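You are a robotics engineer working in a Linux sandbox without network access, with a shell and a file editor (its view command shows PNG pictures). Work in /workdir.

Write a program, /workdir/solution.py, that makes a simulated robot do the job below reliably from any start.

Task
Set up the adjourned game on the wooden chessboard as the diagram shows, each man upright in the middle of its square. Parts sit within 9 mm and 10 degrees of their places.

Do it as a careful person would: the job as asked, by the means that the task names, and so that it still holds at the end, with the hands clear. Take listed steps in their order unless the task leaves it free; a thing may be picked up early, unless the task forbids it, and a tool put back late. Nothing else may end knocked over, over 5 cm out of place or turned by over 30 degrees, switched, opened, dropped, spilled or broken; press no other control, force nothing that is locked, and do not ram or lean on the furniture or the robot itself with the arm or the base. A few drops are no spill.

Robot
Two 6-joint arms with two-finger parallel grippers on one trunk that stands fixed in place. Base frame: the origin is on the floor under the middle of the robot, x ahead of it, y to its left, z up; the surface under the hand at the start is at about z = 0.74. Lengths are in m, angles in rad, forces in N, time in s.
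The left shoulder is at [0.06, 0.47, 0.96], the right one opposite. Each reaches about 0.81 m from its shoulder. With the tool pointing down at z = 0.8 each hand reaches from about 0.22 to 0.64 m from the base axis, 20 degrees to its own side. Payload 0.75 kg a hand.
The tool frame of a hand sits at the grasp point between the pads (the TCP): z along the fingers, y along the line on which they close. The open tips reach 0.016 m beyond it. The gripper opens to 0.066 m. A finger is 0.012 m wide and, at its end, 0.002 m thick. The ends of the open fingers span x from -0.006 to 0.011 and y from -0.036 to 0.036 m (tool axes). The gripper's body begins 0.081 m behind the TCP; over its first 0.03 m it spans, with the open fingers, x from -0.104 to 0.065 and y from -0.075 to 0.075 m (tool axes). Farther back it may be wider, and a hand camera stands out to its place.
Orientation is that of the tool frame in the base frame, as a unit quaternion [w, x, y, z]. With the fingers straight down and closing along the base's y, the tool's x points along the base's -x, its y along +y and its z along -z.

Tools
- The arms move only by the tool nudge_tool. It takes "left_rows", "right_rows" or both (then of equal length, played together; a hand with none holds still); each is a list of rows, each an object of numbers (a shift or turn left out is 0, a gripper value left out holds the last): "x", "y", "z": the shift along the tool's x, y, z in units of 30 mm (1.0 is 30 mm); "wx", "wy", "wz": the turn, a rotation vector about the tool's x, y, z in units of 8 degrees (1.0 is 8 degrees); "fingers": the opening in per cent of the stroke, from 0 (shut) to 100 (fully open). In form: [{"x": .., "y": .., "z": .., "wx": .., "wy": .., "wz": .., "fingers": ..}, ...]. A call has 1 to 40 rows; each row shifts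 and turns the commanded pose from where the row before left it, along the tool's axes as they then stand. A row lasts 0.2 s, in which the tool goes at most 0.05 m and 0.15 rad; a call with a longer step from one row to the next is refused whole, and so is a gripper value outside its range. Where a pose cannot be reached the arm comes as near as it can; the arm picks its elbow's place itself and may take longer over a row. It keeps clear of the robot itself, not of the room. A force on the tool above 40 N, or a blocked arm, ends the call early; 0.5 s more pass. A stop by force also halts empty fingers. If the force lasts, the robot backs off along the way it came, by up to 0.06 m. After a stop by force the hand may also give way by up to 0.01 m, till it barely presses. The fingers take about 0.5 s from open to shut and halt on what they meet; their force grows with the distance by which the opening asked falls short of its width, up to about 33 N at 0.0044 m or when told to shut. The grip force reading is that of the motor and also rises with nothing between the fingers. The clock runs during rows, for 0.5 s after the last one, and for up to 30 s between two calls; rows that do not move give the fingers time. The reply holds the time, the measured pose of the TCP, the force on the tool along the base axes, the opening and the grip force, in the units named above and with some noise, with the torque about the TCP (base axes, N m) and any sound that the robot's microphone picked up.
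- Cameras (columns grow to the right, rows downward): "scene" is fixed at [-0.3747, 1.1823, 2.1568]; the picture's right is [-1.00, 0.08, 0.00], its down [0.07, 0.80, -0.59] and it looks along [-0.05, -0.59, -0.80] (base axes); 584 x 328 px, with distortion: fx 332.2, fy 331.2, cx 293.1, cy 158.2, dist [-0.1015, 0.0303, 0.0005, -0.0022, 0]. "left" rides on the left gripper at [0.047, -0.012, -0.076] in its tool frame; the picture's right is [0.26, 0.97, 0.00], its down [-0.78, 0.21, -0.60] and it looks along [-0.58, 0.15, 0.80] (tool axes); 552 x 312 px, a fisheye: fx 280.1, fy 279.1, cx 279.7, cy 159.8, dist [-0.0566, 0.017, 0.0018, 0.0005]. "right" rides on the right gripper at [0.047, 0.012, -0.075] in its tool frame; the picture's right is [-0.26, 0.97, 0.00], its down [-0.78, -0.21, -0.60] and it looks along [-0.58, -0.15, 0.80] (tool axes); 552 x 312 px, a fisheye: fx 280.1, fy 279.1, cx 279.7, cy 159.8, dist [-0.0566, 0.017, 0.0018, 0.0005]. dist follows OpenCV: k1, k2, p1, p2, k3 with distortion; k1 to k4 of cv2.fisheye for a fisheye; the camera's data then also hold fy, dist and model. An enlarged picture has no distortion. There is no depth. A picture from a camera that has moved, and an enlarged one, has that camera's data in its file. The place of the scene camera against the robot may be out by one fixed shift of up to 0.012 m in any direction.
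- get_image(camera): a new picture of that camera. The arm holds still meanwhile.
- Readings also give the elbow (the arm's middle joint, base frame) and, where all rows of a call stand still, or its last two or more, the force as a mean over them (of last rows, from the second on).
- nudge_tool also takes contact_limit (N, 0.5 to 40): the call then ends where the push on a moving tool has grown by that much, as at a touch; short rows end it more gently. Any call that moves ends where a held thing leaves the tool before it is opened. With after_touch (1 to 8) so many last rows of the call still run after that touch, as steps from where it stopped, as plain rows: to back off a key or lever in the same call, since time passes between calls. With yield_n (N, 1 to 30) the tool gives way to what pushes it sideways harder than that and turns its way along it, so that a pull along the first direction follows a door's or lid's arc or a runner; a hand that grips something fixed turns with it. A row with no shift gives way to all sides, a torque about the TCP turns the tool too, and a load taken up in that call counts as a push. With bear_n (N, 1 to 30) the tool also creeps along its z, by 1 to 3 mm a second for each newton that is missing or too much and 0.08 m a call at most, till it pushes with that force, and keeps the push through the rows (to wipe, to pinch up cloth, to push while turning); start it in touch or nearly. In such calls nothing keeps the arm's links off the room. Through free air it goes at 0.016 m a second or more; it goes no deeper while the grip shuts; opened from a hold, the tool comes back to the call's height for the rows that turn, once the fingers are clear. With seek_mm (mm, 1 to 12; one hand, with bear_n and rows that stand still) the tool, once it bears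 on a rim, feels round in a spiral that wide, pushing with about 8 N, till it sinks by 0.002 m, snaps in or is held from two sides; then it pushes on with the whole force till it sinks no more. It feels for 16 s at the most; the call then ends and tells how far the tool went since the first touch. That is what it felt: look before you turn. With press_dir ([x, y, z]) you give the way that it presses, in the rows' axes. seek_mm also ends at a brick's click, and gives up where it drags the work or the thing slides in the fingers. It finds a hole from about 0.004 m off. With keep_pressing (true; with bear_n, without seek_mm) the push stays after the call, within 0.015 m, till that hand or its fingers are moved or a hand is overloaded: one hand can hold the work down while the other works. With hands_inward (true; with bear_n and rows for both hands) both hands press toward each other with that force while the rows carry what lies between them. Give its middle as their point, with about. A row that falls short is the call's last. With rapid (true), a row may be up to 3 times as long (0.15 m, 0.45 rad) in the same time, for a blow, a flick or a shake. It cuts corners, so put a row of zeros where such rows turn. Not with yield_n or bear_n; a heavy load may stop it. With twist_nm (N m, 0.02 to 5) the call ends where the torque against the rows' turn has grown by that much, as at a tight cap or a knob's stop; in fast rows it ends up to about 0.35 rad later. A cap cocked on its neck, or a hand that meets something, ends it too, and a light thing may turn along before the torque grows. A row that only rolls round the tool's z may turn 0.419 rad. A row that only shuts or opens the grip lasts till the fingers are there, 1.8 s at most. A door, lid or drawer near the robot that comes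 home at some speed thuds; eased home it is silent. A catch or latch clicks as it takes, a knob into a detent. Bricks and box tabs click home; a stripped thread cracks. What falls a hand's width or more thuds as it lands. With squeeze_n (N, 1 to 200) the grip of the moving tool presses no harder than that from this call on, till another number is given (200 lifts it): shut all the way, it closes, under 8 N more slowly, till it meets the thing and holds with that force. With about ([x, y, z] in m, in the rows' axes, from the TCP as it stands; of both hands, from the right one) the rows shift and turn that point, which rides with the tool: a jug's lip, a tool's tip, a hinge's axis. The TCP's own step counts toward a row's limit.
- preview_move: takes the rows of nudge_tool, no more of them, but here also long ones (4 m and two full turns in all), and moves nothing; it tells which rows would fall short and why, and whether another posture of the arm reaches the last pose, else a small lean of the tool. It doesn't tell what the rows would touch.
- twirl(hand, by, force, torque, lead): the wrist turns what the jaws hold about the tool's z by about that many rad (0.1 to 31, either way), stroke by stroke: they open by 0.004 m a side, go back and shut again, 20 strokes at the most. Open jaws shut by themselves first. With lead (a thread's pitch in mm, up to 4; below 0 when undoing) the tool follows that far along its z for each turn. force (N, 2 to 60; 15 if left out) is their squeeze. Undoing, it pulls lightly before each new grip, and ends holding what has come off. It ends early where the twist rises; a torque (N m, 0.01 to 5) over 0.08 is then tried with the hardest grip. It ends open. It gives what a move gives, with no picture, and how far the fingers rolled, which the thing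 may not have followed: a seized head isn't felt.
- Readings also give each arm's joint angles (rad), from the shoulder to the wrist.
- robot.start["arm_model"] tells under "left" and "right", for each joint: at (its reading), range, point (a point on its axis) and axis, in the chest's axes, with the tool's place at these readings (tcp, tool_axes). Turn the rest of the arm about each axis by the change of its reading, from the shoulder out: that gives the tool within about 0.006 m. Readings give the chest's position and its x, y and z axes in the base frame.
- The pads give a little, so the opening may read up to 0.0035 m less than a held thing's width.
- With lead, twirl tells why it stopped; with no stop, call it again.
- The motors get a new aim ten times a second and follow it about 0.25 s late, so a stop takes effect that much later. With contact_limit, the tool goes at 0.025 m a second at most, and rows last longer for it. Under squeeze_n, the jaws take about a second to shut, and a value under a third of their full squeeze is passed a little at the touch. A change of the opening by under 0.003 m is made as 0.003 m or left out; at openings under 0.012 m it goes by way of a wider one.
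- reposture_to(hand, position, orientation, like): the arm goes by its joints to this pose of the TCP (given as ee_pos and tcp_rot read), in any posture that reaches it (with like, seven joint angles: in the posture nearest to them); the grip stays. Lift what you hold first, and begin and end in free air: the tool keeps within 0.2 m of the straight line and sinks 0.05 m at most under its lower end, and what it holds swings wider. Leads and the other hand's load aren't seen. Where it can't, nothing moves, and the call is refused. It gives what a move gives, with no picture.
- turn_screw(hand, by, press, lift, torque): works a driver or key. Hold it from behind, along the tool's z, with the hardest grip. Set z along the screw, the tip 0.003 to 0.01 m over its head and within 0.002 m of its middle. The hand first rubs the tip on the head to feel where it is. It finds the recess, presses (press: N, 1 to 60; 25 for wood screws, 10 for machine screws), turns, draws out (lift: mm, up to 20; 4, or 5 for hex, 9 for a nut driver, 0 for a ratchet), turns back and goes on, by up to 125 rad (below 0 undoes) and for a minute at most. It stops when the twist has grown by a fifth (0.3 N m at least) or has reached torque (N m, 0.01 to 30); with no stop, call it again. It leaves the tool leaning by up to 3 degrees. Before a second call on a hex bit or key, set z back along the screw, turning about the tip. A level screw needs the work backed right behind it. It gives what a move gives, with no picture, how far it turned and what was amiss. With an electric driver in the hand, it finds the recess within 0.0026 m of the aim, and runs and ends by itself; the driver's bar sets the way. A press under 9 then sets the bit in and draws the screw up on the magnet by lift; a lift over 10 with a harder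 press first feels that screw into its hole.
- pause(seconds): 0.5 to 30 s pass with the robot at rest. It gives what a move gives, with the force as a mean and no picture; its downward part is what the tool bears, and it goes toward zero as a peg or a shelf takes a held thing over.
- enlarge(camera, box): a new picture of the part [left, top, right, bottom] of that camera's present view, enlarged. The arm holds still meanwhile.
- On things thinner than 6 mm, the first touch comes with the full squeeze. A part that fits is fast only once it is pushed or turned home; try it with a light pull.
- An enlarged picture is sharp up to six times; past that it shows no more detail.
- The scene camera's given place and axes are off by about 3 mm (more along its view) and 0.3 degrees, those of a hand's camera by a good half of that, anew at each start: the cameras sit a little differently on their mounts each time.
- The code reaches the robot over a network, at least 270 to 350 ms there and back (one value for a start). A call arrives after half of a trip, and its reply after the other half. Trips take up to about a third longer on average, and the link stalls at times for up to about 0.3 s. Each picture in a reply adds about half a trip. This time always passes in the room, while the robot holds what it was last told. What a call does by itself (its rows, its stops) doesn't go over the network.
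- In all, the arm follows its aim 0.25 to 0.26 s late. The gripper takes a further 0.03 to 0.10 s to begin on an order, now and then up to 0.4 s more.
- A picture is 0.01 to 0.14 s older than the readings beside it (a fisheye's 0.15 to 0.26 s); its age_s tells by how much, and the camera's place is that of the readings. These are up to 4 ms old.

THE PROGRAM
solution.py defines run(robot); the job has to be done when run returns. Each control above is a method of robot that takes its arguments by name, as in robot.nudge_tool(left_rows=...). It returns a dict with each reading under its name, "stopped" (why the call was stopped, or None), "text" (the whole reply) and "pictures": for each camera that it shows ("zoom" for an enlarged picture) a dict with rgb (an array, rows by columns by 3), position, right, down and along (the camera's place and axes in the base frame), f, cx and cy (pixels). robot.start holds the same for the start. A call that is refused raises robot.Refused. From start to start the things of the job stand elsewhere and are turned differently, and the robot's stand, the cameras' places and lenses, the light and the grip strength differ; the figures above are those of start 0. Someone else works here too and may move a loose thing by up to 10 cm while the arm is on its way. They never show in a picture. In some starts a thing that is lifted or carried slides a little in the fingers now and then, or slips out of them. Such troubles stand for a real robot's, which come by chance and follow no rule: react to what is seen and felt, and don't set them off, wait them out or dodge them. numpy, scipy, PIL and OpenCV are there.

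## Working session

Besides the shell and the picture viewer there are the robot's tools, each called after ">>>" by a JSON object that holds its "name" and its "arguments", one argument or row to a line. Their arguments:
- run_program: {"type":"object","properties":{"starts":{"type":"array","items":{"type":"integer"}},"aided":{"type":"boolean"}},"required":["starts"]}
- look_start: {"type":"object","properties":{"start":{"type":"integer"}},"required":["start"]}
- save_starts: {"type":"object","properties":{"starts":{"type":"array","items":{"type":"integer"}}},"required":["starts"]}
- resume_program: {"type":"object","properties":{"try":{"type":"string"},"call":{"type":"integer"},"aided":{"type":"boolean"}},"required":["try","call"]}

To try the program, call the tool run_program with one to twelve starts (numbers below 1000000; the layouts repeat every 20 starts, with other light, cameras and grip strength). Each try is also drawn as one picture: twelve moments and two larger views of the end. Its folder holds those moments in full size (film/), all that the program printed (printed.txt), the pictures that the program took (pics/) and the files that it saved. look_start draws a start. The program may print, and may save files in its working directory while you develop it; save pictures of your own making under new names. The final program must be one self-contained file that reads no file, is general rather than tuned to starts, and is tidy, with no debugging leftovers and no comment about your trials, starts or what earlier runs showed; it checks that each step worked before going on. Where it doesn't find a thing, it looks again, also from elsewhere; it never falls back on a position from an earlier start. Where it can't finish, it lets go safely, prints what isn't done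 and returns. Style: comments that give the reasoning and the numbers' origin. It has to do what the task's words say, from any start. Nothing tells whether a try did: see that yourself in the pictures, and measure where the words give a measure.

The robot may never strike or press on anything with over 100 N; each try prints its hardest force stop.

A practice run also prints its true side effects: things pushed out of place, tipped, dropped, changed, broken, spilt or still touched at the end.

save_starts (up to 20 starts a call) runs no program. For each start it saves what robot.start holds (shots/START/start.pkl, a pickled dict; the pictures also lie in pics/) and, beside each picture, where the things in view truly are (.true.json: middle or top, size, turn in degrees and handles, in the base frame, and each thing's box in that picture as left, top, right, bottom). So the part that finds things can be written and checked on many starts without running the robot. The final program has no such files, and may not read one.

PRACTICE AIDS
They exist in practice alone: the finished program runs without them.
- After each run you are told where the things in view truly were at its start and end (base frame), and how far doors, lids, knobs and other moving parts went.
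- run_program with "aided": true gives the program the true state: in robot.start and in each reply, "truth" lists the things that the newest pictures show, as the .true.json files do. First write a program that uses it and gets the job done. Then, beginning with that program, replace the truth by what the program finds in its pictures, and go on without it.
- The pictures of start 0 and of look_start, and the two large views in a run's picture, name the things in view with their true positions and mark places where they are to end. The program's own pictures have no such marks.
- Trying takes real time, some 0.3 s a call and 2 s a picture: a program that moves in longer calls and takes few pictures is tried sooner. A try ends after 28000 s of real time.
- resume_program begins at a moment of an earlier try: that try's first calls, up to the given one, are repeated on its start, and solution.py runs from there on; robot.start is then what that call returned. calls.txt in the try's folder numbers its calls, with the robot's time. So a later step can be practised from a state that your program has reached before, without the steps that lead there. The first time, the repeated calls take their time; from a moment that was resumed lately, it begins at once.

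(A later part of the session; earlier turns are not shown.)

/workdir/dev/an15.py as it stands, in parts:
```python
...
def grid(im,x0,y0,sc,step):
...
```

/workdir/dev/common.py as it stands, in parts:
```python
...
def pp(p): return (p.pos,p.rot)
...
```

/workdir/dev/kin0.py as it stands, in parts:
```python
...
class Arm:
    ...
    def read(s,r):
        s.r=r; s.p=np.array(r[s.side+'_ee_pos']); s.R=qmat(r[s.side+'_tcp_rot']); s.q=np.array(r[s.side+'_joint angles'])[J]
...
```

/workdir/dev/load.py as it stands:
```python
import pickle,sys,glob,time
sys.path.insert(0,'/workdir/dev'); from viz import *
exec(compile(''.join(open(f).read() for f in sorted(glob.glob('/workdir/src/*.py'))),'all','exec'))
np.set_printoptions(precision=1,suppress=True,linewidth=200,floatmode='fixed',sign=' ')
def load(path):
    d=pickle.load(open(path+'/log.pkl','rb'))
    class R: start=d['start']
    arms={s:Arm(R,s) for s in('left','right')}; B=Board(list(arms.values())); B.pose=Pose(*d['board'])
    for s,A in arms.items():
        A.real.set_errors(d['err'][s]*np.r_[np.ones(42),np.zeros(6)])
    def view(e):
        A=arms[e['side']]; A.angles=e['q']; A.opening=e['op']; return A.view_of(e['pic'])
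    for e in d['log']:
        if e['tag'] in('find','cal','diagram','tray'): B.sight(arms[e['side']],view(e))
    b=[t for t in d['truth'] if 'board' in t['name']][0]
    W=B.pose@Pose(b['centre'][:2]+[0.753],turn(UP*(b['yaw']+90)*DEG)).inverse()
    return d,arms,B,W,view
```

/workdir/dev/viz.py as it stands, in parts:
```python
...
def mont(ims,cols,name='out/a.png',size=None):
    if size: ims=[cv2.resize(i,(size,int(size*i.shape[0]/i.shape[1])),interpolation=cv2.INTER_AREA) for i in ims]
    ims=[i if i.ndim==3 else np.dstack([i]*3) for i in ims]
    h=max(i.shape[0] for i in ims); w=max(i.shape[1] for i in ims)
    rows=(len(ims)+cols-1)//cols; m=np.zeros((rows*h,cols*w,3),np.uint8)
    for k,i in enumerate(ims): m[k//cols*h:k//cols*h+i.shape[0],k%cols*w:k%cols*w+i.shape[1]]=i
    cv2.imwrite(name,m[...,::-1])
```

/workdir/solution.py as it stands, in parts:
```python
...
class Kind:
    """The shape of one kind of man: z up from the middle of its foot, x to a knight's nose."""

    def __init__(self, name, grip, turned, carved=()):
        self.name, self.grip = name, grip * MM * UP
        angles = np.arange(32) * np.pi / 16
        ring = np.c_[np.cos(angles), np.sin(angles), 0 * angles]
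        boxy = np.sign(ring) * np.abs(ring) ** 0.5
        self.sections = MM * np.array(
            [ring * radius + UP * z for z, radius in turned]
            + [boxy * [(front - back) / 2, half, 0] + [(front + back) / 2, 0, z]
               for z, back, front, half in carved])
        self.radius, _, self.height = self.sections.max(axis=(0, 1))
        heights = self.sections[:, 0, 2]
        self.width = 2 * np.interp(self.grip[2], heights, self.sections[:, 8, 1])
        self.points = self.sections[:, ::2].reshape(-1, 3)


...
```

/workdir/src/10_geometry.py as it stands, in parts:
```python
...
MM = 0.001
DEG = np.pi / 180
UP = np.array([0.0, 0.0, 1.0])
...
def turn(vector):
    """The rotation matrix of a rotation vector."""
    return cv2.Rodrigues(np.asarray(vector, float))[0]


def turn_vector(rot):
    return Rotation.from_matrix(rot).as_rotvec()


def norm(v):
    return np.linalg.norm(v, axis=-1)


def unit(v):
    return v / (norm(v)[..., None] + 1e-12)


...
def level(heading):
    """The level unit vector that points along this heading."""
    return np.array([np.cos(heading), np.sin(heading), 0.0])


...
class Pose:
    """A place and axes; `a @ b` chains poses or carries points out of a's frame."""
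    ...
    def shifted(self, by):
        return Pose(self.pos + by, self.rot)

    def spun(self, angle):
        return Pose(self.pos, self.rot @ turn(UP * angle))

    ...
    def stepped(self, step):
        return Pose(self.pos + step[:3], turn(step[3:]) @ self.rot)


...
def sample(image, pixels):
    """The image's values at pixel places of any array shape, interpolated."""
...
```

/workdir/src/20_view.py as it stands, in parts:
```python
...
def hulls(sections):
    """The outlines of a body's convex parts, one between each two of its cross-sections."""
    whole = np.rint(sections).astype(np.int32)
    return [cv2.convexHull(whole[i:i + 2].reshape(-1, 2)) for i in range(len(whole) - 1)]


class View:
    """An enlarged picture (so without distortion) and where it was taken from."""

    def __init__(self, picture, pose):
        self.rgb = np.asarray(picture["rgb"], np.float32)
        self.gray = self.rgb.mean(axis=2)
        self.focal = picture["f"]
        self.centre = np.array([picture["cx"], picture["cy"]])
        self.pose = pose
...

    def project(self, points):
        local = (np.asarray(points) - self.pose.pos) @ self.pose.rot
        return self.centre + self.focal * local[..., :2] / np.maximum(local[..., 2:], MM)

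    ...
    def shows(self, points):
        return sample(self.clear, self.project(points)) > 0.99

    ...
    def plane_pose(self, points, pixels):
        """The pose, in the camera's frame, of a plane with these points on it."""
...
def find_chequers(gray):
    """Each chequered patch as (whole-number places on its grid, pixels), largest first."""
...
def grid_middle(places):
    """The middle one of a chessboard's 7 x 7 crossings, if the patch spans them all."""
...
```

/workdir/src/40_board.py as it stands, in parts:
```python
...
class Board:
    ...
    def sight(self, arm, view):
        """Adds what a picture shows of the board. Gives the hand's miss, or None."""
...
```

View /workdir/out/a.png

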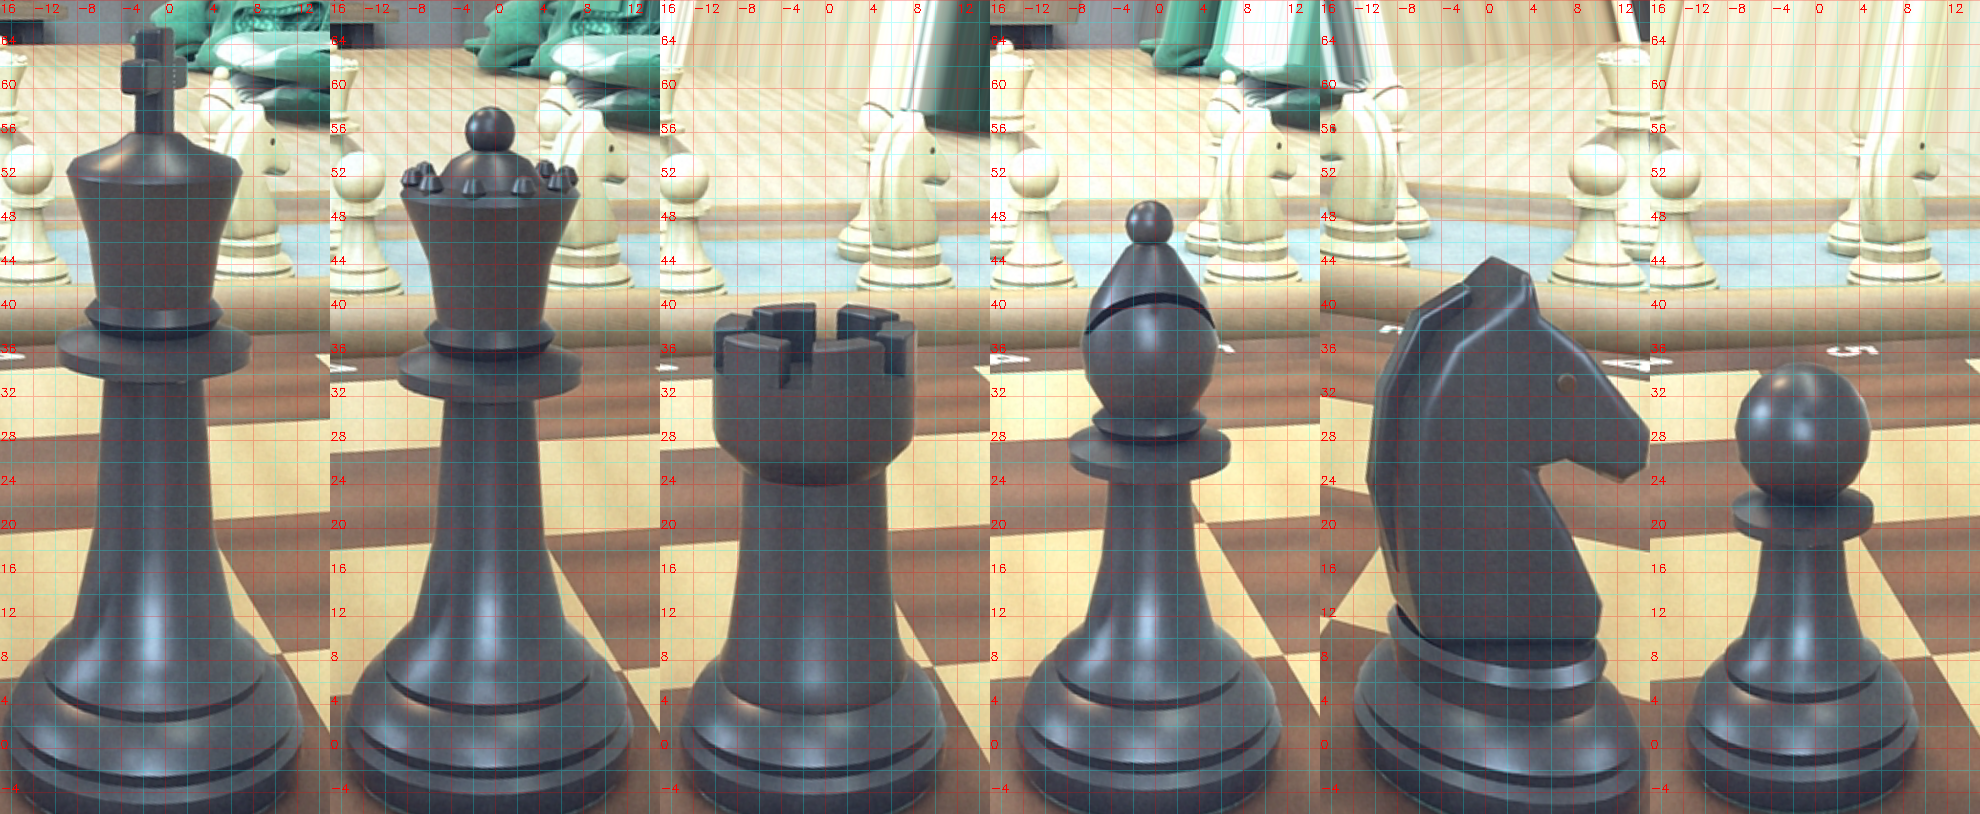

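```bash
cd /workdir && cat > src/50_men.py <<'E'
# ---------------------------------------------------------------------------
# The men, and how they are told by their outlines
# ---------------------------------------------------------------------------

class Kind:
    """The shape of one kind of man: z up from the middle of its foot, x to a knight's nose."""

    def __init__(self, name, radius, grip, turned, carved=()):
        self.name, self.radius, self.grip = name, radius * MM, grip * MM * UP
        foot = [(0, radius), (2.3, radius), (4.6, 0.93 * radius), (6.2, 0.85 * radius)]
        ring = np.array([level(angle) for angle in np.arange(32) * np.pi / 16])
        boxy = np.sign(ring) * np.abs(ring) ** 0.5
        self.sections = MM * np.array(
            [ring * size + UP * z for z, size in foot + turned]
            + [boxy * [(front - back) / 2, 4.8, 0] + [(front + back) / 2, 0, z]
               for z, back, front in carved])
        heights = self.sections[:, 0, 2]
        self.height = heights[-1]
        self.middle = UP * self.height / 2
        self.points = self.sections[:, ::2].reshape(-1, 3)


# Measured in side views, in mm: the foot's radius, the height at which the
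# head is widest (and so is gripped), and (height, radius) along the profile.
# The knight's flat head has (height, back, front).
KINDS = {
    "K": Kind("king", 13.5, 52, [
        (8.3, 9.7), (12.5, 7), (19, 5.5), (27, 5), (35.4, 4.5), (35.6, 8.8), (37.1, 8.8), (41, 5.3),
        (47, 6.1), (52.3, 8), (53.6, 7.4), (55.8, 1.8), (61, 2.8), (65.8, 1.6)]),
    "Q": Kind("queen", 13, 50, [
        (8.3, 9.3), (12.5, 6.6), (18, 5.1), (26, 4.6), (33.2, 4.1), (33.4, 8.3), (34.9, 8.3), (39, 5),
        (45, 5.8), (50.2, 8.2), (52, 7.2), (52.4, 4.2), (54.3, 1.5), (56, 2.3), (58, 1)]),
    "R": Kind("rook", 12, 33, [
        (8, 8.3), (12, 7.4), (19, 6.9), (26.3, 6.5), (28, 8.4), (30, 9.2), (39, 9.1)]),
    "B": Kind("bishop", 12, 37, [
        (8.3, 8.4), (12, 5.8), (17, 4.4), (26, 3.7), (26.2, 7.3), (27.6, 7.3), (31, 3.9), (33.5, 5.6),
        (37, 6.2), (41, 5.1), (45.8, 1.7), (47.7, 2.1), (49.6, 1)]),
    "N": Kind("knight", 12, 29, [(7.3, 8.6), (10.8, 8.9)], [
        (11, -8, 8), (13, -8.4, 8), (25.5, -10, 2.3), (26, -10, 11.5), (29.5, -9.7, 12.6),
        (36, -7.5, 7), (40, -4.5, 2.8), (44, 0.5, 2)]),
    "P": Kind("pawn", 10.5, 28, [
        (8.3, 7), (12, 4.8), (20.4, 3.5), (20.6, 6.4), (22, 6.4), (23.4, 3.2), (25.5, 5.4),
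        (28.4, 6.1), (31.5, 5.3), (33.6, 3), (34.3, 1)]),
}


def outline(view, kind, pose, count=96):
    """Points spread along a man's outline: pixels, outward normals and places in the room."""
    points = pose @ kind.sections
    pixels = view.project(points)
    flat = pixels.reshape(-1, 2)
    scale = 250 / np.ptp(flat, axis=0).max()
    canvas = np.zeros((256, 256), np.uint8)
    for hull in hulls((pixels - flat.min(axis=0)) * scale + 2):
        cv2.fillConvexPoly(canvas, hull, 1)
    line = max(cv2.findContours(canvas, cv2.RETR_EXTERNAL, cv2.CHAIN_APPROX_NONE)[0], key=len)
    line = ndimage.gaussian_filter1d(line[:, 0].astype(float), 2.5, axis=0, mode="wrap")
    chosen = np.arange(count) * len(line) // count
    normals = unit(line[chosen + 1] - line[chosen - 1]) @ [[0, 1], [-1, 0]]
    line = (line[chosen] - 2) / scale + flat.min(axis=0)
    nearest = (line @ flat.T - (flat ** 2).sum(axis=1) / 2).argmax(axis=1)
    return line, normals, points.reshape(-1, 3)[nearest]


def edges_across(view, pixels, normals, reach):
    """Edges that run along an outline within reach (px): their offsets, and clearness from 0 to 1."""
    steps = np.arange(-int(reach) - 2, int(reach) + 3)
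    slopes = sample(view.slopes_of_colour, pixels[:, None] + steps[:, None] * normals[:, None])
    by_x, by_y = slopes[..., :3], slopes[..., 3:]
    x, y = normals.T[..., None, None]
    across, along = norm(by_x * x + by_y * y), norm(by_x * y - by_y * x)[:, 1:-1]
    before, here, after = across[:, :-2], across[:, 1:-1], across[:, 2:]
    peak = (here > before) & (here >= after)
    offsets = steps[1:-1] + peak * (after - before) / np.maximum(2 * (2 * here - before - after), 1e-9)
    return offsets, peak * clearness(here ** 2, along ** 2)


def fit(view, kind, pose, freedom, reach=3 * MM):
    """Moves a man's model onto the edges in a picture.

    `freedom` has a column for each way in which it may move (shift and turn
    about its foot), as long as the doubt about it. Gives the pose, the share
    of the outline in sight that lies on edges, and the share that is in sight.
    """
    scale = view.focal / norm(pose @ kind.middle - view.pose.pos)
    start, moved = pose, np.zeros(freedom.shape[1])
    for width in np.geomspace(max(reach * scale / 2, 1.5), max(0.3 * MM * scale, 1), 6):
        pose = start.stepped(freedom @ moved)
        pixels, normals, points = outline(view, kind, pose)
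        seen = sample(view.clear, pixels) > 0.99
        offsets, weights = edges_across(view, pixels, normals, 2 * width)
        weights = weights * np.exp(-(offsets / width) ** 2 / 2) * seen[:, None]
        best = np.arange(len(pixels)), weights.argmax(axis=1)
        slopes = np.einsum("na,nab->nb", normals, view.slopes(points, pose.pos)) @ freedom
        weighted = slopes.T * weights[best] / width ** 2
        moved = moved + np.linalg.solve(weighted @ slopes + np.eye(len(moved)),
                                        weighted @ offsets[best] - moved)
    return pose, weights[best].sum() / (seen.sum() + 4), seen.mean()


E
python3 - <<'E'
p='/workdir/src/20_view.py'; s=open(p).read()
s=s.replace('''    def project(self, points):''','''    @functools.cached_property
    def slopes_of_colour(self):
        """How brightness and two hues change along x and along y: six channels.

        Logarithms make an edge in the shade count like one in the light. Hue
        is grainier than brightness, but a shadow doesn't change it.
        """
        mix = np.float32([[1, 1, 1], [HUE, -HUE, 0], [HUE / 2, HUE / 2, -HUE]]) / 3
        colour = cv2.GaussianBlur(cv2.transform(np.log(self.rgb + DARK), mix), (0, 0), BLUR)
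        return np.dstack([cv2.Sobel(colour, cv2.CV_32F, *order) / 8 for order in ((1, 0), (0, 1))])

    def project(self, points):''')
s=s.replace('class View:','''HUE, DARK, BLUR, G0, KT = 5, 60, 1.2, 0.006, 12


def clearness(across, along):
    """From 0 to 1, by the squared slopes of colour across a line and along it."""
    return across / (across + KT * along + G0 ** 2)


class View:''')
open(p,'w').write(s)
p='/workdir/src/10_geometry.py'; s=open(p).read()
open(p,'w').write('import functools\n'+s)
E
cat >> dev/load.py <<'E'
KN={k.name:k for k in KINDS.values()}
def draw(v,items,crop=None,size=240):
    im=np.ascontiguousarray(v.rgb.astype(np.uint8)); 
    px=outline(v,items[0][0],items[0][1])[0]; c=(px.max(0)+px.min(0))/2; h=np.ptp(px,axis=0).max()*.65
    if crop is False: c=v.centre; h=276
    sc=size/(2*h); im=cv2.warpAffine(im,np.c_[np.eye(2)*sc,(h-c)*sc],(size,size),flags=cv2.INTER_LINEAR)
    for k,p,col in items:
        for q in outline(v,k,p)[0]: cv2.circle(im,tuple(np.rint((q-c+h)*sc*4).astype(int)),2,col if sample(v.clear,q)>.99 else (0,0,255),-1,cv2.LINE_AA,2)
    return im
def label(im,t): cv2.putText(im,t,(2,12),0,.42,(0,0,0),3); cv2.putText(im,t,(2,12),0,.42,(255,255,0),1); return im
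E
cat > dev/an16.py <<'E'
exec(open('dev/load.py').read())
ims=[]
for run in ('009_start1','010_start3'):
  d,arms,B,W,view=load('runs/'+run)
  for e in d['log']:
    w=e['tag'].split()
    if w[0] in('hover','pre','over','placed'):
        v=view(e); K=KN[w[1]]; hp=arms[e['side']].pose
        t=min((t for t in e['truth'] if t['name'].endswith(w[1])),key=lambda t:norm(W@t['centre']-hp.pos))
        p0=W@Pose(t['centre']-K.middle,turn(UP*t['yaw']*DEG))
        t0=time.time(); p,sc,seen=fit(v,K,p0,np.diag([.003,.003,.003,0,0,.1*(w[1]=='knight')])); dt=time.time()-t0
        ims.append(label(draw(v,[(K,p,(255,0,0))],size=200),'%.2f %.2f %s'%(sc,seen,(p.pos-p0.pos)@hp.rot*1e3)))
print(dt); mont(ims,8)
E
python3 dev/an16.py
```

```text
0.012577295303344727
```

View /workdir/out/a.png

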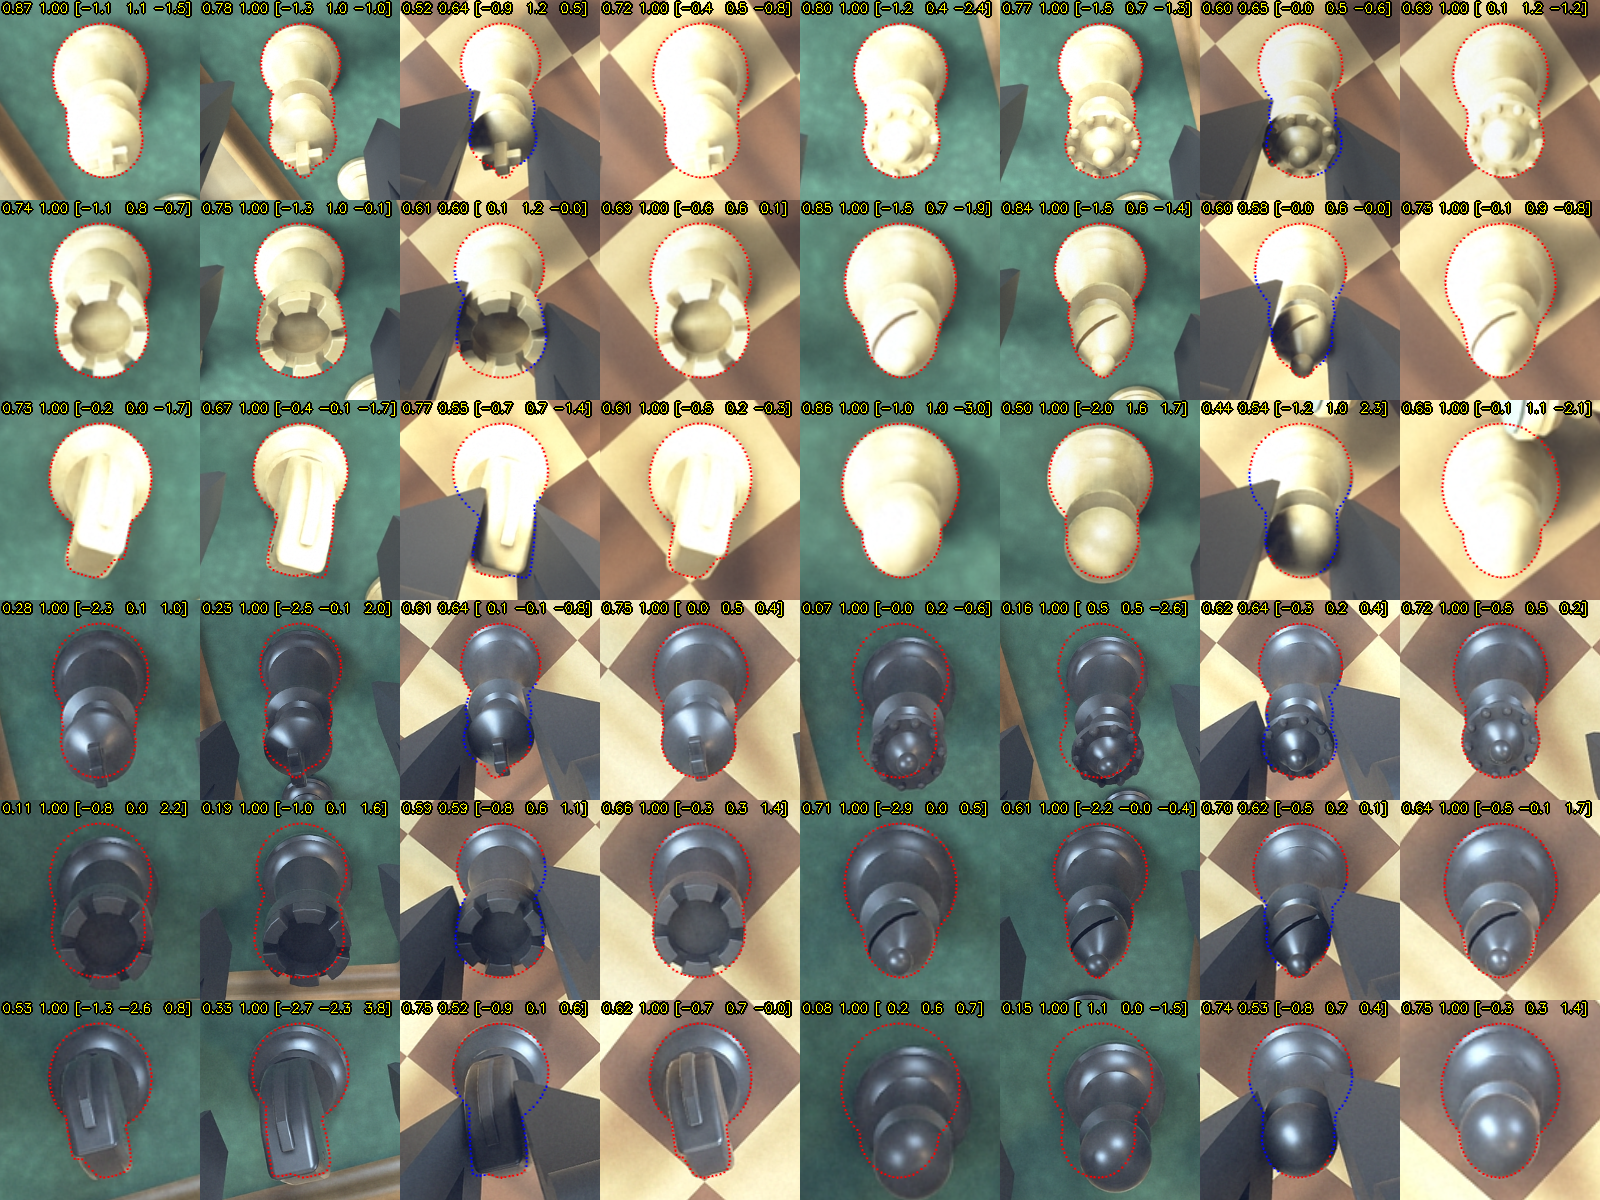

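```bash
cd /workdir && python3 - <<'E'
p='/workdir/src/20_view.py'; s=open(p).read()
s=s.replace('''    def project(self, points):''','''    @functools.cached_property
    def edge_maps(self):
        """For 12 directions of the normal: how clear an edge there is within a few pixels."""
        by_x, by_y = self.slopes_of_colour[..., :3], self.slopes_of_colour[..., 3:]
        xx, xy, yy = (by_x * by_x).sum(axis=2), (by_x * by_y).sum(axis=2), (by_y * by_y).sum(axis=2)
        disc = cv2.getStructuringElement(cv2.MORPH_ELLIPSE, (DIL, DIL))
        maps = []
        for angle in np.arange(12) * np.pi / 12:
            x, y, _ = level(angle).tolist()
            across = np.maximum(xx * x * x + 2 * xy * x * y + yy * y * y, 0)
            beside = [np.roll(across, (side * round(y), side * round(x)), (0, 1)) for side in (-1, 1)]
            edges = (across >= np.maximum(*beside)) * clearness(across, xx + yy - across) * self.clear
            maps.append(cv2.blur(cv2.dilate(edges, disc), (3, 3)) * self.clear)
        return np.array(maps)

    def project(self, points):''')
s=s.replace("HUE, DARK,","DIL = 7\nHUE, DARK,")
open(p,'w').write(s)
p='/workdir/src/50_men.py'; s=open(p).read()
a=s.index('def fit(')
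s=s[:a]+'''# Steps for `fit` to try, from none to long ones, spread evenly by a fixed draw.
STEPS = np.random.default_rng(0).normal(size=(900, 6)) * np.linspace(0, 1, 900)[:, None] ** 0.3


def fit(view, kind, pose, freedom, reach=1.5 * MM):
    """Moves a man's model onto the edges in a picture, in ever finer steps.

    `freedom` has a column for each way in which it may move (shift, and turn
    about its foot), as long as the doubt about it. Gives the share of the
    outline in sight that then lies on edges, and the pose.
    """
    scale = view.focal / norm(pose @ kind.middle - view.pose.pos)
    start, moved, cells = pose, np.zeros(freedom.shape[1]), np.linspace(-3, 3, 37)
    for width in np.geomspace(reach * scale, 0.8, 3 + int(reach / MM)):
        pose = start.stepped(freedom @ moved)
        pixels, normals, points = outline(view, kind, pose)
        seen = sample(view.clear, pixels) > 0.99
        if seen.sum() < 12:
            return 0.0, pose
        pixels, normals, points = pixels[seen], normals[seen], points[seen]
        offsets, clear = edges_across(view, pixels, normals, 3 * width)
        near = np.exp(-((offsets[..., None] - cells * width) / max(width / 2.5, TOL)) ** 2 / 2)
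        gains = (clear[..., None] * near).max(axis=1)
        slopes = np.einsum("na,nab->nb", normals, view.slopes(points, pose.pos)) @ freedom / width
        # The steps are scaled to move the outline by about `width`, whichever way they go.
        spread = np.linalg.inv(slopes.T @ slopes / len(slopes) + np.eye(len(moved)))
        steps = STEPS[:, :len(moved)] @ np.linalg.cholesky(spread / len(moved)).T
        reached = np.clip(np.rint(6 * steps @ slopes.T).astype(int) + 18, 0, 36)
        scores = gains[np.arange(len(gains)), reached].sum(axis=1)
        best = (scores - norm(moved + steps) ** 2).argmax()
        moved = moved + steps[best]
    return scores[best] / (0.85 * seen.sum() + 0.15 * len(seen)), start.stepped(freedom @ moved)


def scan(view, kind, pose, shifts):
    """A rough score, as `fit` gives one, for each of many small shifts of a man."""
    pixels, normals, points = outline(view, kind, pose, count=48)
    pixels = view.project(points + shifts[:, None]) + pixels - view.project(points)
    columns, rows = np.clip(pixels + 0.5, 0, np.array(view.gray.shape[::-1]) - 1).astype(int).T
    ways = np.rint(np.arctan2(normals[:, 1], normals[:, 0]) * 12 / np.pi).astype(int) % 12
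    seen = view.clear[rows, columns].mean(axis=0)
    return view.edge_maps[ways[:, None], rows, columns].mean(axis=0) / (0.7 * seen + 0.3)


def level_grid(half, step):
    """Shifts that fill a level square."""
    line = (np.arange(round(2 * half / step)) + 0.5) * step - half
    return np.array([(x, y, 0) for x in line for y in line])


'''
s=s.replace("def outline(","TOL = 1.2\ndef outline(")
open(p,'w').write(s)
E
cat > dev/an17.py <<'E'
exec(open('dev/load.py').read())
import os
if not os.path.exists('out/set1.pkl'):
  S=[]
  for run in ('009_start1','010_start3','010_start14','005_start1','005_start14','005_start15','005_start10'):
    d,arms,B,W,view=load('runs/'+run)
    for e in d['log']:
        w=e['tag'].split()
        if w[0] in('tray','placed','fallen') or (w[0]=='hover' and run[2]!='5'):
            v=view(e); T=e.get('truth',d['truth'])
            men=[(t['name'],pp) for t in T if t['name'].split()[-1] in KN and t['tilt']<5 for K in [KN[t['name'].split()[-1]]] for pp in [W@Pose(t['centre']-K.middle,turn(UP*t['yaw']*DEG))] if v.shows(pp@K.points).mean()>.8 and norm(pp.pos-v.pose.pos)<.33]
            v.rgb=v.rgb.astype(np.uint8); S.append((run,e['tag'],v,men))
  pickle.dump(S,open('out/set1.pkl','wb'))
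S=pickle.load(open('out/set1.pkl','rb'))
G=level_grid(.006,.0015)
def loc(v,K,p):
    c=[]
    for yaw in (np.arange(12)*30*DEG if K.name=='knight' else [0]):
        q=p.spun(yaw+.2); s=scan(v,K,q,G); c.append((s.max(),q.shifted(G[s.argmax()])))
    c.sort(key=lambda x:-x[0])
    return max([(*fit(v,K,q,np.diag([.003,.003,.001,0,0,.3])[:,[0,1,2,5] if K.name=='knight' else [0,1,2]]),s) for s,q in c[:3]],key=lambda x:x[0])
def ev(show=False,sub=1):
    R=[]
    for run,tag,v0,men in S[::sub]:
        import copy; v=copy.copy(v0); v.rgb=v.rgb.astype(np.float32)
        for name,p in men:
            K=KN[name.split()[-1]]; r={k.name:loc(v,k,p) for k in KN.values()}; t=r.pop(K.name); o=max(r,key=lambda n:r[n][0])
            R.append((t[0],r[o][0],t[2],name[0]=='w',np.degrees(turn_vector(t[1].rot@p.rot.T)[2]) if K.name=='knight' else np.nan, label(draw(v,[(K,t[1],(255,0,0)),(KN[o],r[o][1],(255,255,0))],size=200),'%s %.2f %s %.2f'%(K.name,t[0],o,r[o][0])) if show else None))
    A=np.array([r[:5] for r in R])
    for w in (1,0):
        a=A[A[:,3]==w]; print(' ','wb'[1-w],len(a),'true',np.percentile(a[:,0],[0,5,50])*100,'other',np.percentile(a[:,1],[50,95,100])*100,'ratio',np.percentile(a[:,1]/a[:,0],[50,95,100])*100,'scan',np.percentile(a[:,2],[0,5,50])*100,'yaw',np.nanmax(np.abs(a[:,4])).round())
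    if show: R.sort(key=lambda r:-r[1]/r[0]); mont([r[5] for r in R[:16]],8)
if __name__=='__main__': t0=time.time(); ev(True); print(time.time()-t0)
E
python3 dev/an17.py
```

```text
  w 148 true [ 35.7  58.4  77.8] other [ 53.6  70.3  91.3] ratio [  72.5   95.2  108.0] scan [ 66.4  74.2  88.9] yaw 176.0
  b 125 true [ 48.9  54.7  69.3] other [ 46.6  67.7  74.9] ratio [  72.4   89.7  102.6] scan [ 61.0  74.2  84.5] yaw 179.0
17.057433128356934
```

View /workdir/out/a.png

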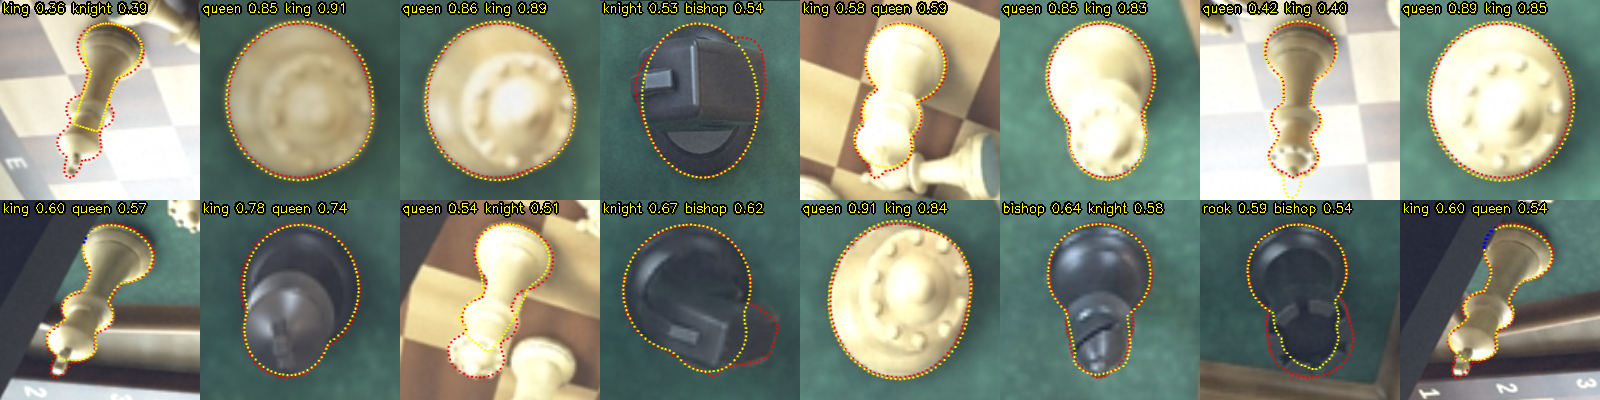

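```bash
cd /workdir && cat > dev/an18.py <<'E'
exec(open('dev/load.py').read())
ims=[]; D=[]
for run in ('005_start1','005_start14','005_start15','005_start10'):
    d,arms,B,W,view=load('runs/'+run)
    print([(t['centre'],t['size'],t['yaw']) for t in d['truth'] if 'diagram' in t['name']])
    for e in d['log']:
        if e['tag']!='diagram': continue
        v=view(e); D.append((run,v,B.pose))
        for pl,px in find_chequers(v.gray):
            seen=v.pose@v.plane_pose(pl*.025,px)
            if seen.rot[2,2]>.9: continue
            m=grid_middle(pl); 
            if m is None: print(run,e['side'],len(pl),None); continue
            c=seen@np.r_[m*.025,0]; print(run,e['side'],len(pl),round(v.focal),(c-B.pose.pos)*1e3,seen.rot[:,2]*100,(v.pose.pos-c)*1e3)
            k=np.argmax([seen.spun(k*np.pi/2).rot[2,1] for k in range(4)]); F=Pose(c,seen.spun(k*np.pi/2).rot)
            y,x=np.mgrid[7:-7:-1/32,-7:11:1/32]; im=sample(v.rgb,v.project(F@np.stack([x*.025,y*.025,0*x],-1))).astype(np.uint8)
            for i in range(-7,11): cv2.putText(im,str(i),((i+7)*32,10),0,.35,(255,0,0)); cv2.putText(im,str(i),(0,(7-i)*32),0,.35,(255,0,0))
            ims.append(im)
pickle.dump(D,open('out/diag.pkl','wb'))
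mont(ims[1::4][:6],3)
E
python3 dev/an18.py
```

```text
[]
005_start1 left 14 None
005_start1 left 11 None
005_start1 left 10 None
005_start1 left 49 543 [ 198.4   86.6  175.4] [-85.5 -14.1  49.9] [-341.9   56.9  144.5]
005_start1 left 48 300 [ 218.7   76.0  169.6] [-85.3 -13.7  50.4] [-280.7   24.2  127.0]
005_start1 left 49 544 [ 218.4   76.2  169.6] [-85.5 -14.1  49.9] [-280.4   24.0  127.0]
005_start1 right 17 None
005_start1 right 38 None
005_start1 right 31 None
005_start1 right 33 None
[]
005_start14 left 9 None
005_start14 left 49 543 [ 210.0   43.6  175.8] [-86.4  -5.9  50.0] [-343.0  107.7  145.8]
005_start14 left 31 300 [ 224.3   41.8  170.0] [-86.4  -6.0  49.9] [-298.6  101.7  128.8]
005_start14 left 48 539 [ 224.3   41.8  170.0] [-86.4  -5.9  50.0] [-298.6  101.6  128.7]
005_start14 right 29 300 [207.9 -27.2 176.0] [-86.7  -5.1  49.6] [-350.9 -113.0  148.3]
005_start14 right 49 551 [207.9 -27.1 176.3] [-86.6  -5.5  49.7] [-350.9 -113.1  147.9]
005_start14 right 39 300 [227.0 -17.2 169.7] [-86.7  -5.1  49.5] [-290.9  -81.8  128.3]
005_start14 right 44 550 [227.0 -17.0 169.8] [-86.5  -5.6  49.8] [-290.7  -81.8  128.2]
[]
005_start15 left 18 None
005_start15 left 12 None
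005_start15 left 11 None
005_start15 left 42 None
005_start15 left 42 None
005_start15 left 35 None
005_start15 right 11 None
005_start15 right 29 None
005_start15 right 22 None
005_start15 right 23 None
[]
005_start10 left 44 300 [ 192.4  100.7  175.3] [-86.8   3.9  49.5] [-333.1   44.8  145.5]
005_start10 left 49 544 [ 192.3  100.8  175.4] [-86.6   3.6  49.8] [-333.0   44.6  145.3]
005_start10 left 47 300 [ 205.1   97.3  170.7] [-86.6   3.7  49.9] [-292.5   35.1  130.3]
005_start10 left 47 542 [ 205.1   97.6  170.2] [-86.6   3.7  49.8] [-292.6   34.9  129.3]
```

View /workdir/out/a.png

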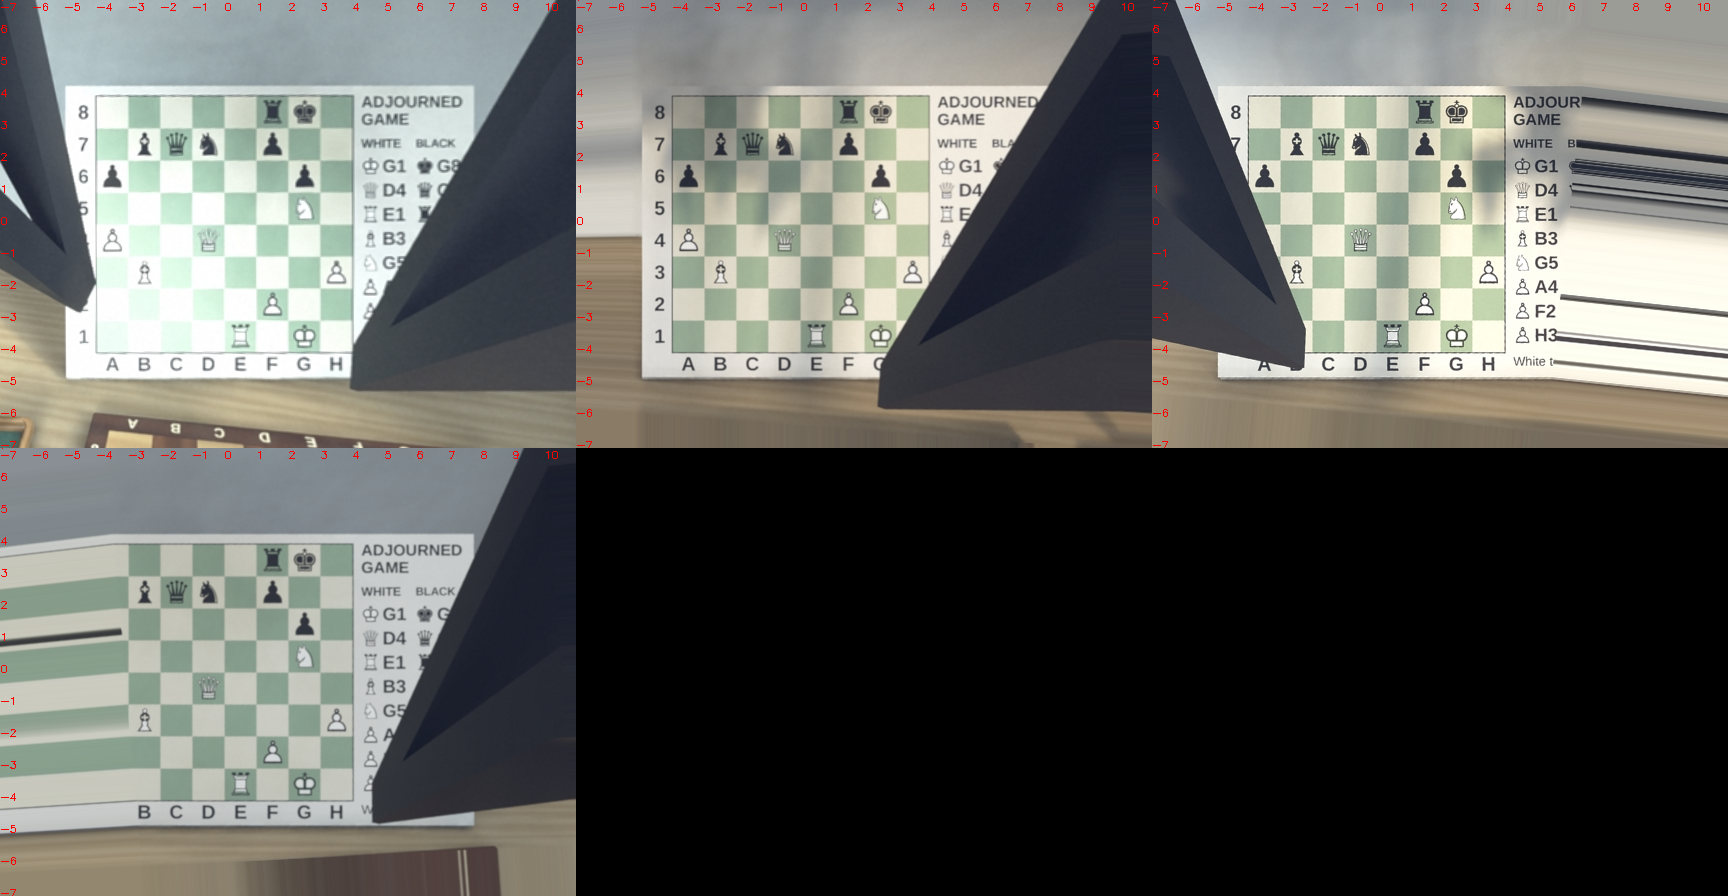

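```bash
cd /workdir && cat > src/45_diagram.py <<'E'
# ---------------------------------------------------------------------------
# The diagram
# ---------------------------------------------------------------------------

PRINTED_SQUARE = 33.1 * MM                    # measured from two viewpoints
SHEET = np.array([[-5, -4.8], [7.8, 4.3]])    # its corners, in squares from the grid's middle


def flat_grid(xs, ys):
    """Points in the plane z = 0: one row for each y."""
    return np.stack([*np.meshgrid(xs, ys), np.zeros((len(ys), len(xs)))], axis=-1)


def diagram_in(view):
    """The diagram's pose (x along its ranks, y up its files), or None."""
    for places, pixels in find_chequers(view.gray):
        patch = view.pose @ view.plane_pose(places * PRINTED_SQUARE, pixels)
        if len(places) < 16 or patch.rot[2, 2] > np.cos(20 * DEG):
            continue
        upright = max((patch.spun(k * 90 * DEG).rot for k in range(4)), key=lambda rot: rot[2, 1])
        # Glare may wash out some of the pale squares, but not the black line
        # round them: that tells where the patch lies in the grid.
        middles = itertools.product(*(np.arange(way.max() - 3, way.min() + 4) for way in places.T))
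        poses = [Pose(patch @ (np.r_[middle, 0] * PRINTED_SQUARE), upright) for middle in middles]
        framed = [pose for pose in poses if framed_sides(view, pose) >= 3]
        if len(framed) == 1:
            return framed[0]
    return None


def framed_sides(view, pose):
    """How many sides of a grid at this pose show a thin dark line."""
    strip = flat_grid(np.linspace(-3.9, 3.9, 40), np.linspace(3.88, 4.12, 9)) * PRINTED_SQUARE
    count = 0
    for quarter in range(4):
        points = pose.spun(quarter * 90 * DEG) @ strip
        gray, seen = sample(view.gray, view.project(points)), view.shows(points).all(axis=0)
        dark = gray[2:-2].min(axis=0) < 0.93 * np.minimum(gray[0], gray[-1])
        count += seen.sum() >= 10 and dark[seen].mean() > 0.7
    return count


def printed_squares(view, pose):
    """The ink in each square that is wholly in sight, from 0 (paper) to 1, by (file, rank)."""
    line = np.linspace(-0.42, 0.42, 30)
    inks = {}
    for square in itertools.product(range(8), repeat=2):
        points = pose @ ((flat_grid(line, -line) + np.r_[square, 3.5] - 3.5) * PRINTED_SQUARE)
        if view.shows(points).all():
            green = sample(view.rgb, view.project(points))[..., 1]    # green squares look pale in it
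            inks[square] = np.maximum(1 - green / np.percentile(green, 75), 0)
    return inks


E
cat > dev/an19.py <<'E'
exec(open('dev/load.py').read())
D=pickle.load(open('out/diag.pkl','rb'))
POS={(ord(s[1])-97,int(s[2])-1):s[0] for s in 'Kg1 Qd4 Re1 Bb3 Ng5 Pa4 Pf2 Ph3 kg8 qc7 rf8 bb7 nd7 pa6 pf7 pg6'.split()}
G={}
for run,v,bp in D:
    p=diagram_in(v)
    if p is None: print(run,None); continue
    I=printed_squares(v,p); print(run,(p.pos-bp.pos)*1e3,len(I))
    for s,i in I.items(): G.setdefault(POS.get(s,'.'),[]).append(i)
pickle.dump(G,open('out/glyphs.pkl','wb'))
for k in G: print(k,np.percentile([np.percentile(i,97) for i in G[k]],[0,50,100])*100,end='; ')
ims=[cv2.resize((255-255*f(np.array(G[k]))).astype(np.uint8),None,fx=4,fy=4) for f in (lambda a:a.mean(0),lambda a:a[a.sum((1,2)).argmin()],lambda a:a[a.sum((1,2)).argmax()]) for k in 'KQRBNPkqrbnp.']
mont(ims,13)
E
python3 dev/an19.py
```

```text
005_start1 None
005_start1 [ 309.1   68.2  128.5] 64
005_start1 None
005_start1 [ 309.3   68.5  128.5] 55
005_start1 [ 310.4   69.2  127.9] 45
005_start1 [ 309.6   69.1  128.3] 45
005_start1 [ 309.8   68.8  127.9] 37
005_start1 [ 309.5   69.0  128.2] 38
005_start14 None
005_start14 [ 321.1    8.7  128.5] 63
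005_start14 [ 321.0    8.9  128.3] 60
005_start14 [ 321.1    8.9  128.3] 61
005_start14 [ 321.6    9.4  128.0] 59
005_start14 [ 321.6    9.6  128.4] 60
005_start14 [ 321.3    9.4  128.1] 54
005_start14 [ 321.2    9.5  128.3] 55
005_start15 None
005_start15 [ 313.0  118.2  129.0] 48
005_start15 [ 313.0  118.4  128.3] 50
005_start15 [ 312.8  118.6  128.4] 40
005_start15 None
005_start15 [ 313.7  118.8  128.3] 33
005_start15 [ 313.8  118.6  127.8] 26
005_start15 [ 313.5  118.6  128.2] 27
005_start10 None
005_start10 [ 300.2   86.4  128.4] 59
005_start10 None
005_start10 [ 299.9   86.3  128.3] 53
. [  0.4   2.8  26.4]; P [ 30.7  55.0  78.8]; p [ 68.1  74.6  76.9]; B [ 40.5  51.1  64.3]; b [ 65.0  73.7  75.5]; q [ 51.1  62.5  71.1]; Q [ 19.5  31.9  47.2]; n [ 67.2  74.4  76.7]; R [ 35.0  47.0  63.2]; r [ 65.5  67.6  69.4]; K [ 36.1  55.9  70.3]; N [ 11.5  28.2  42.7]; k [ 59.8  73.1  78.3]; 
```

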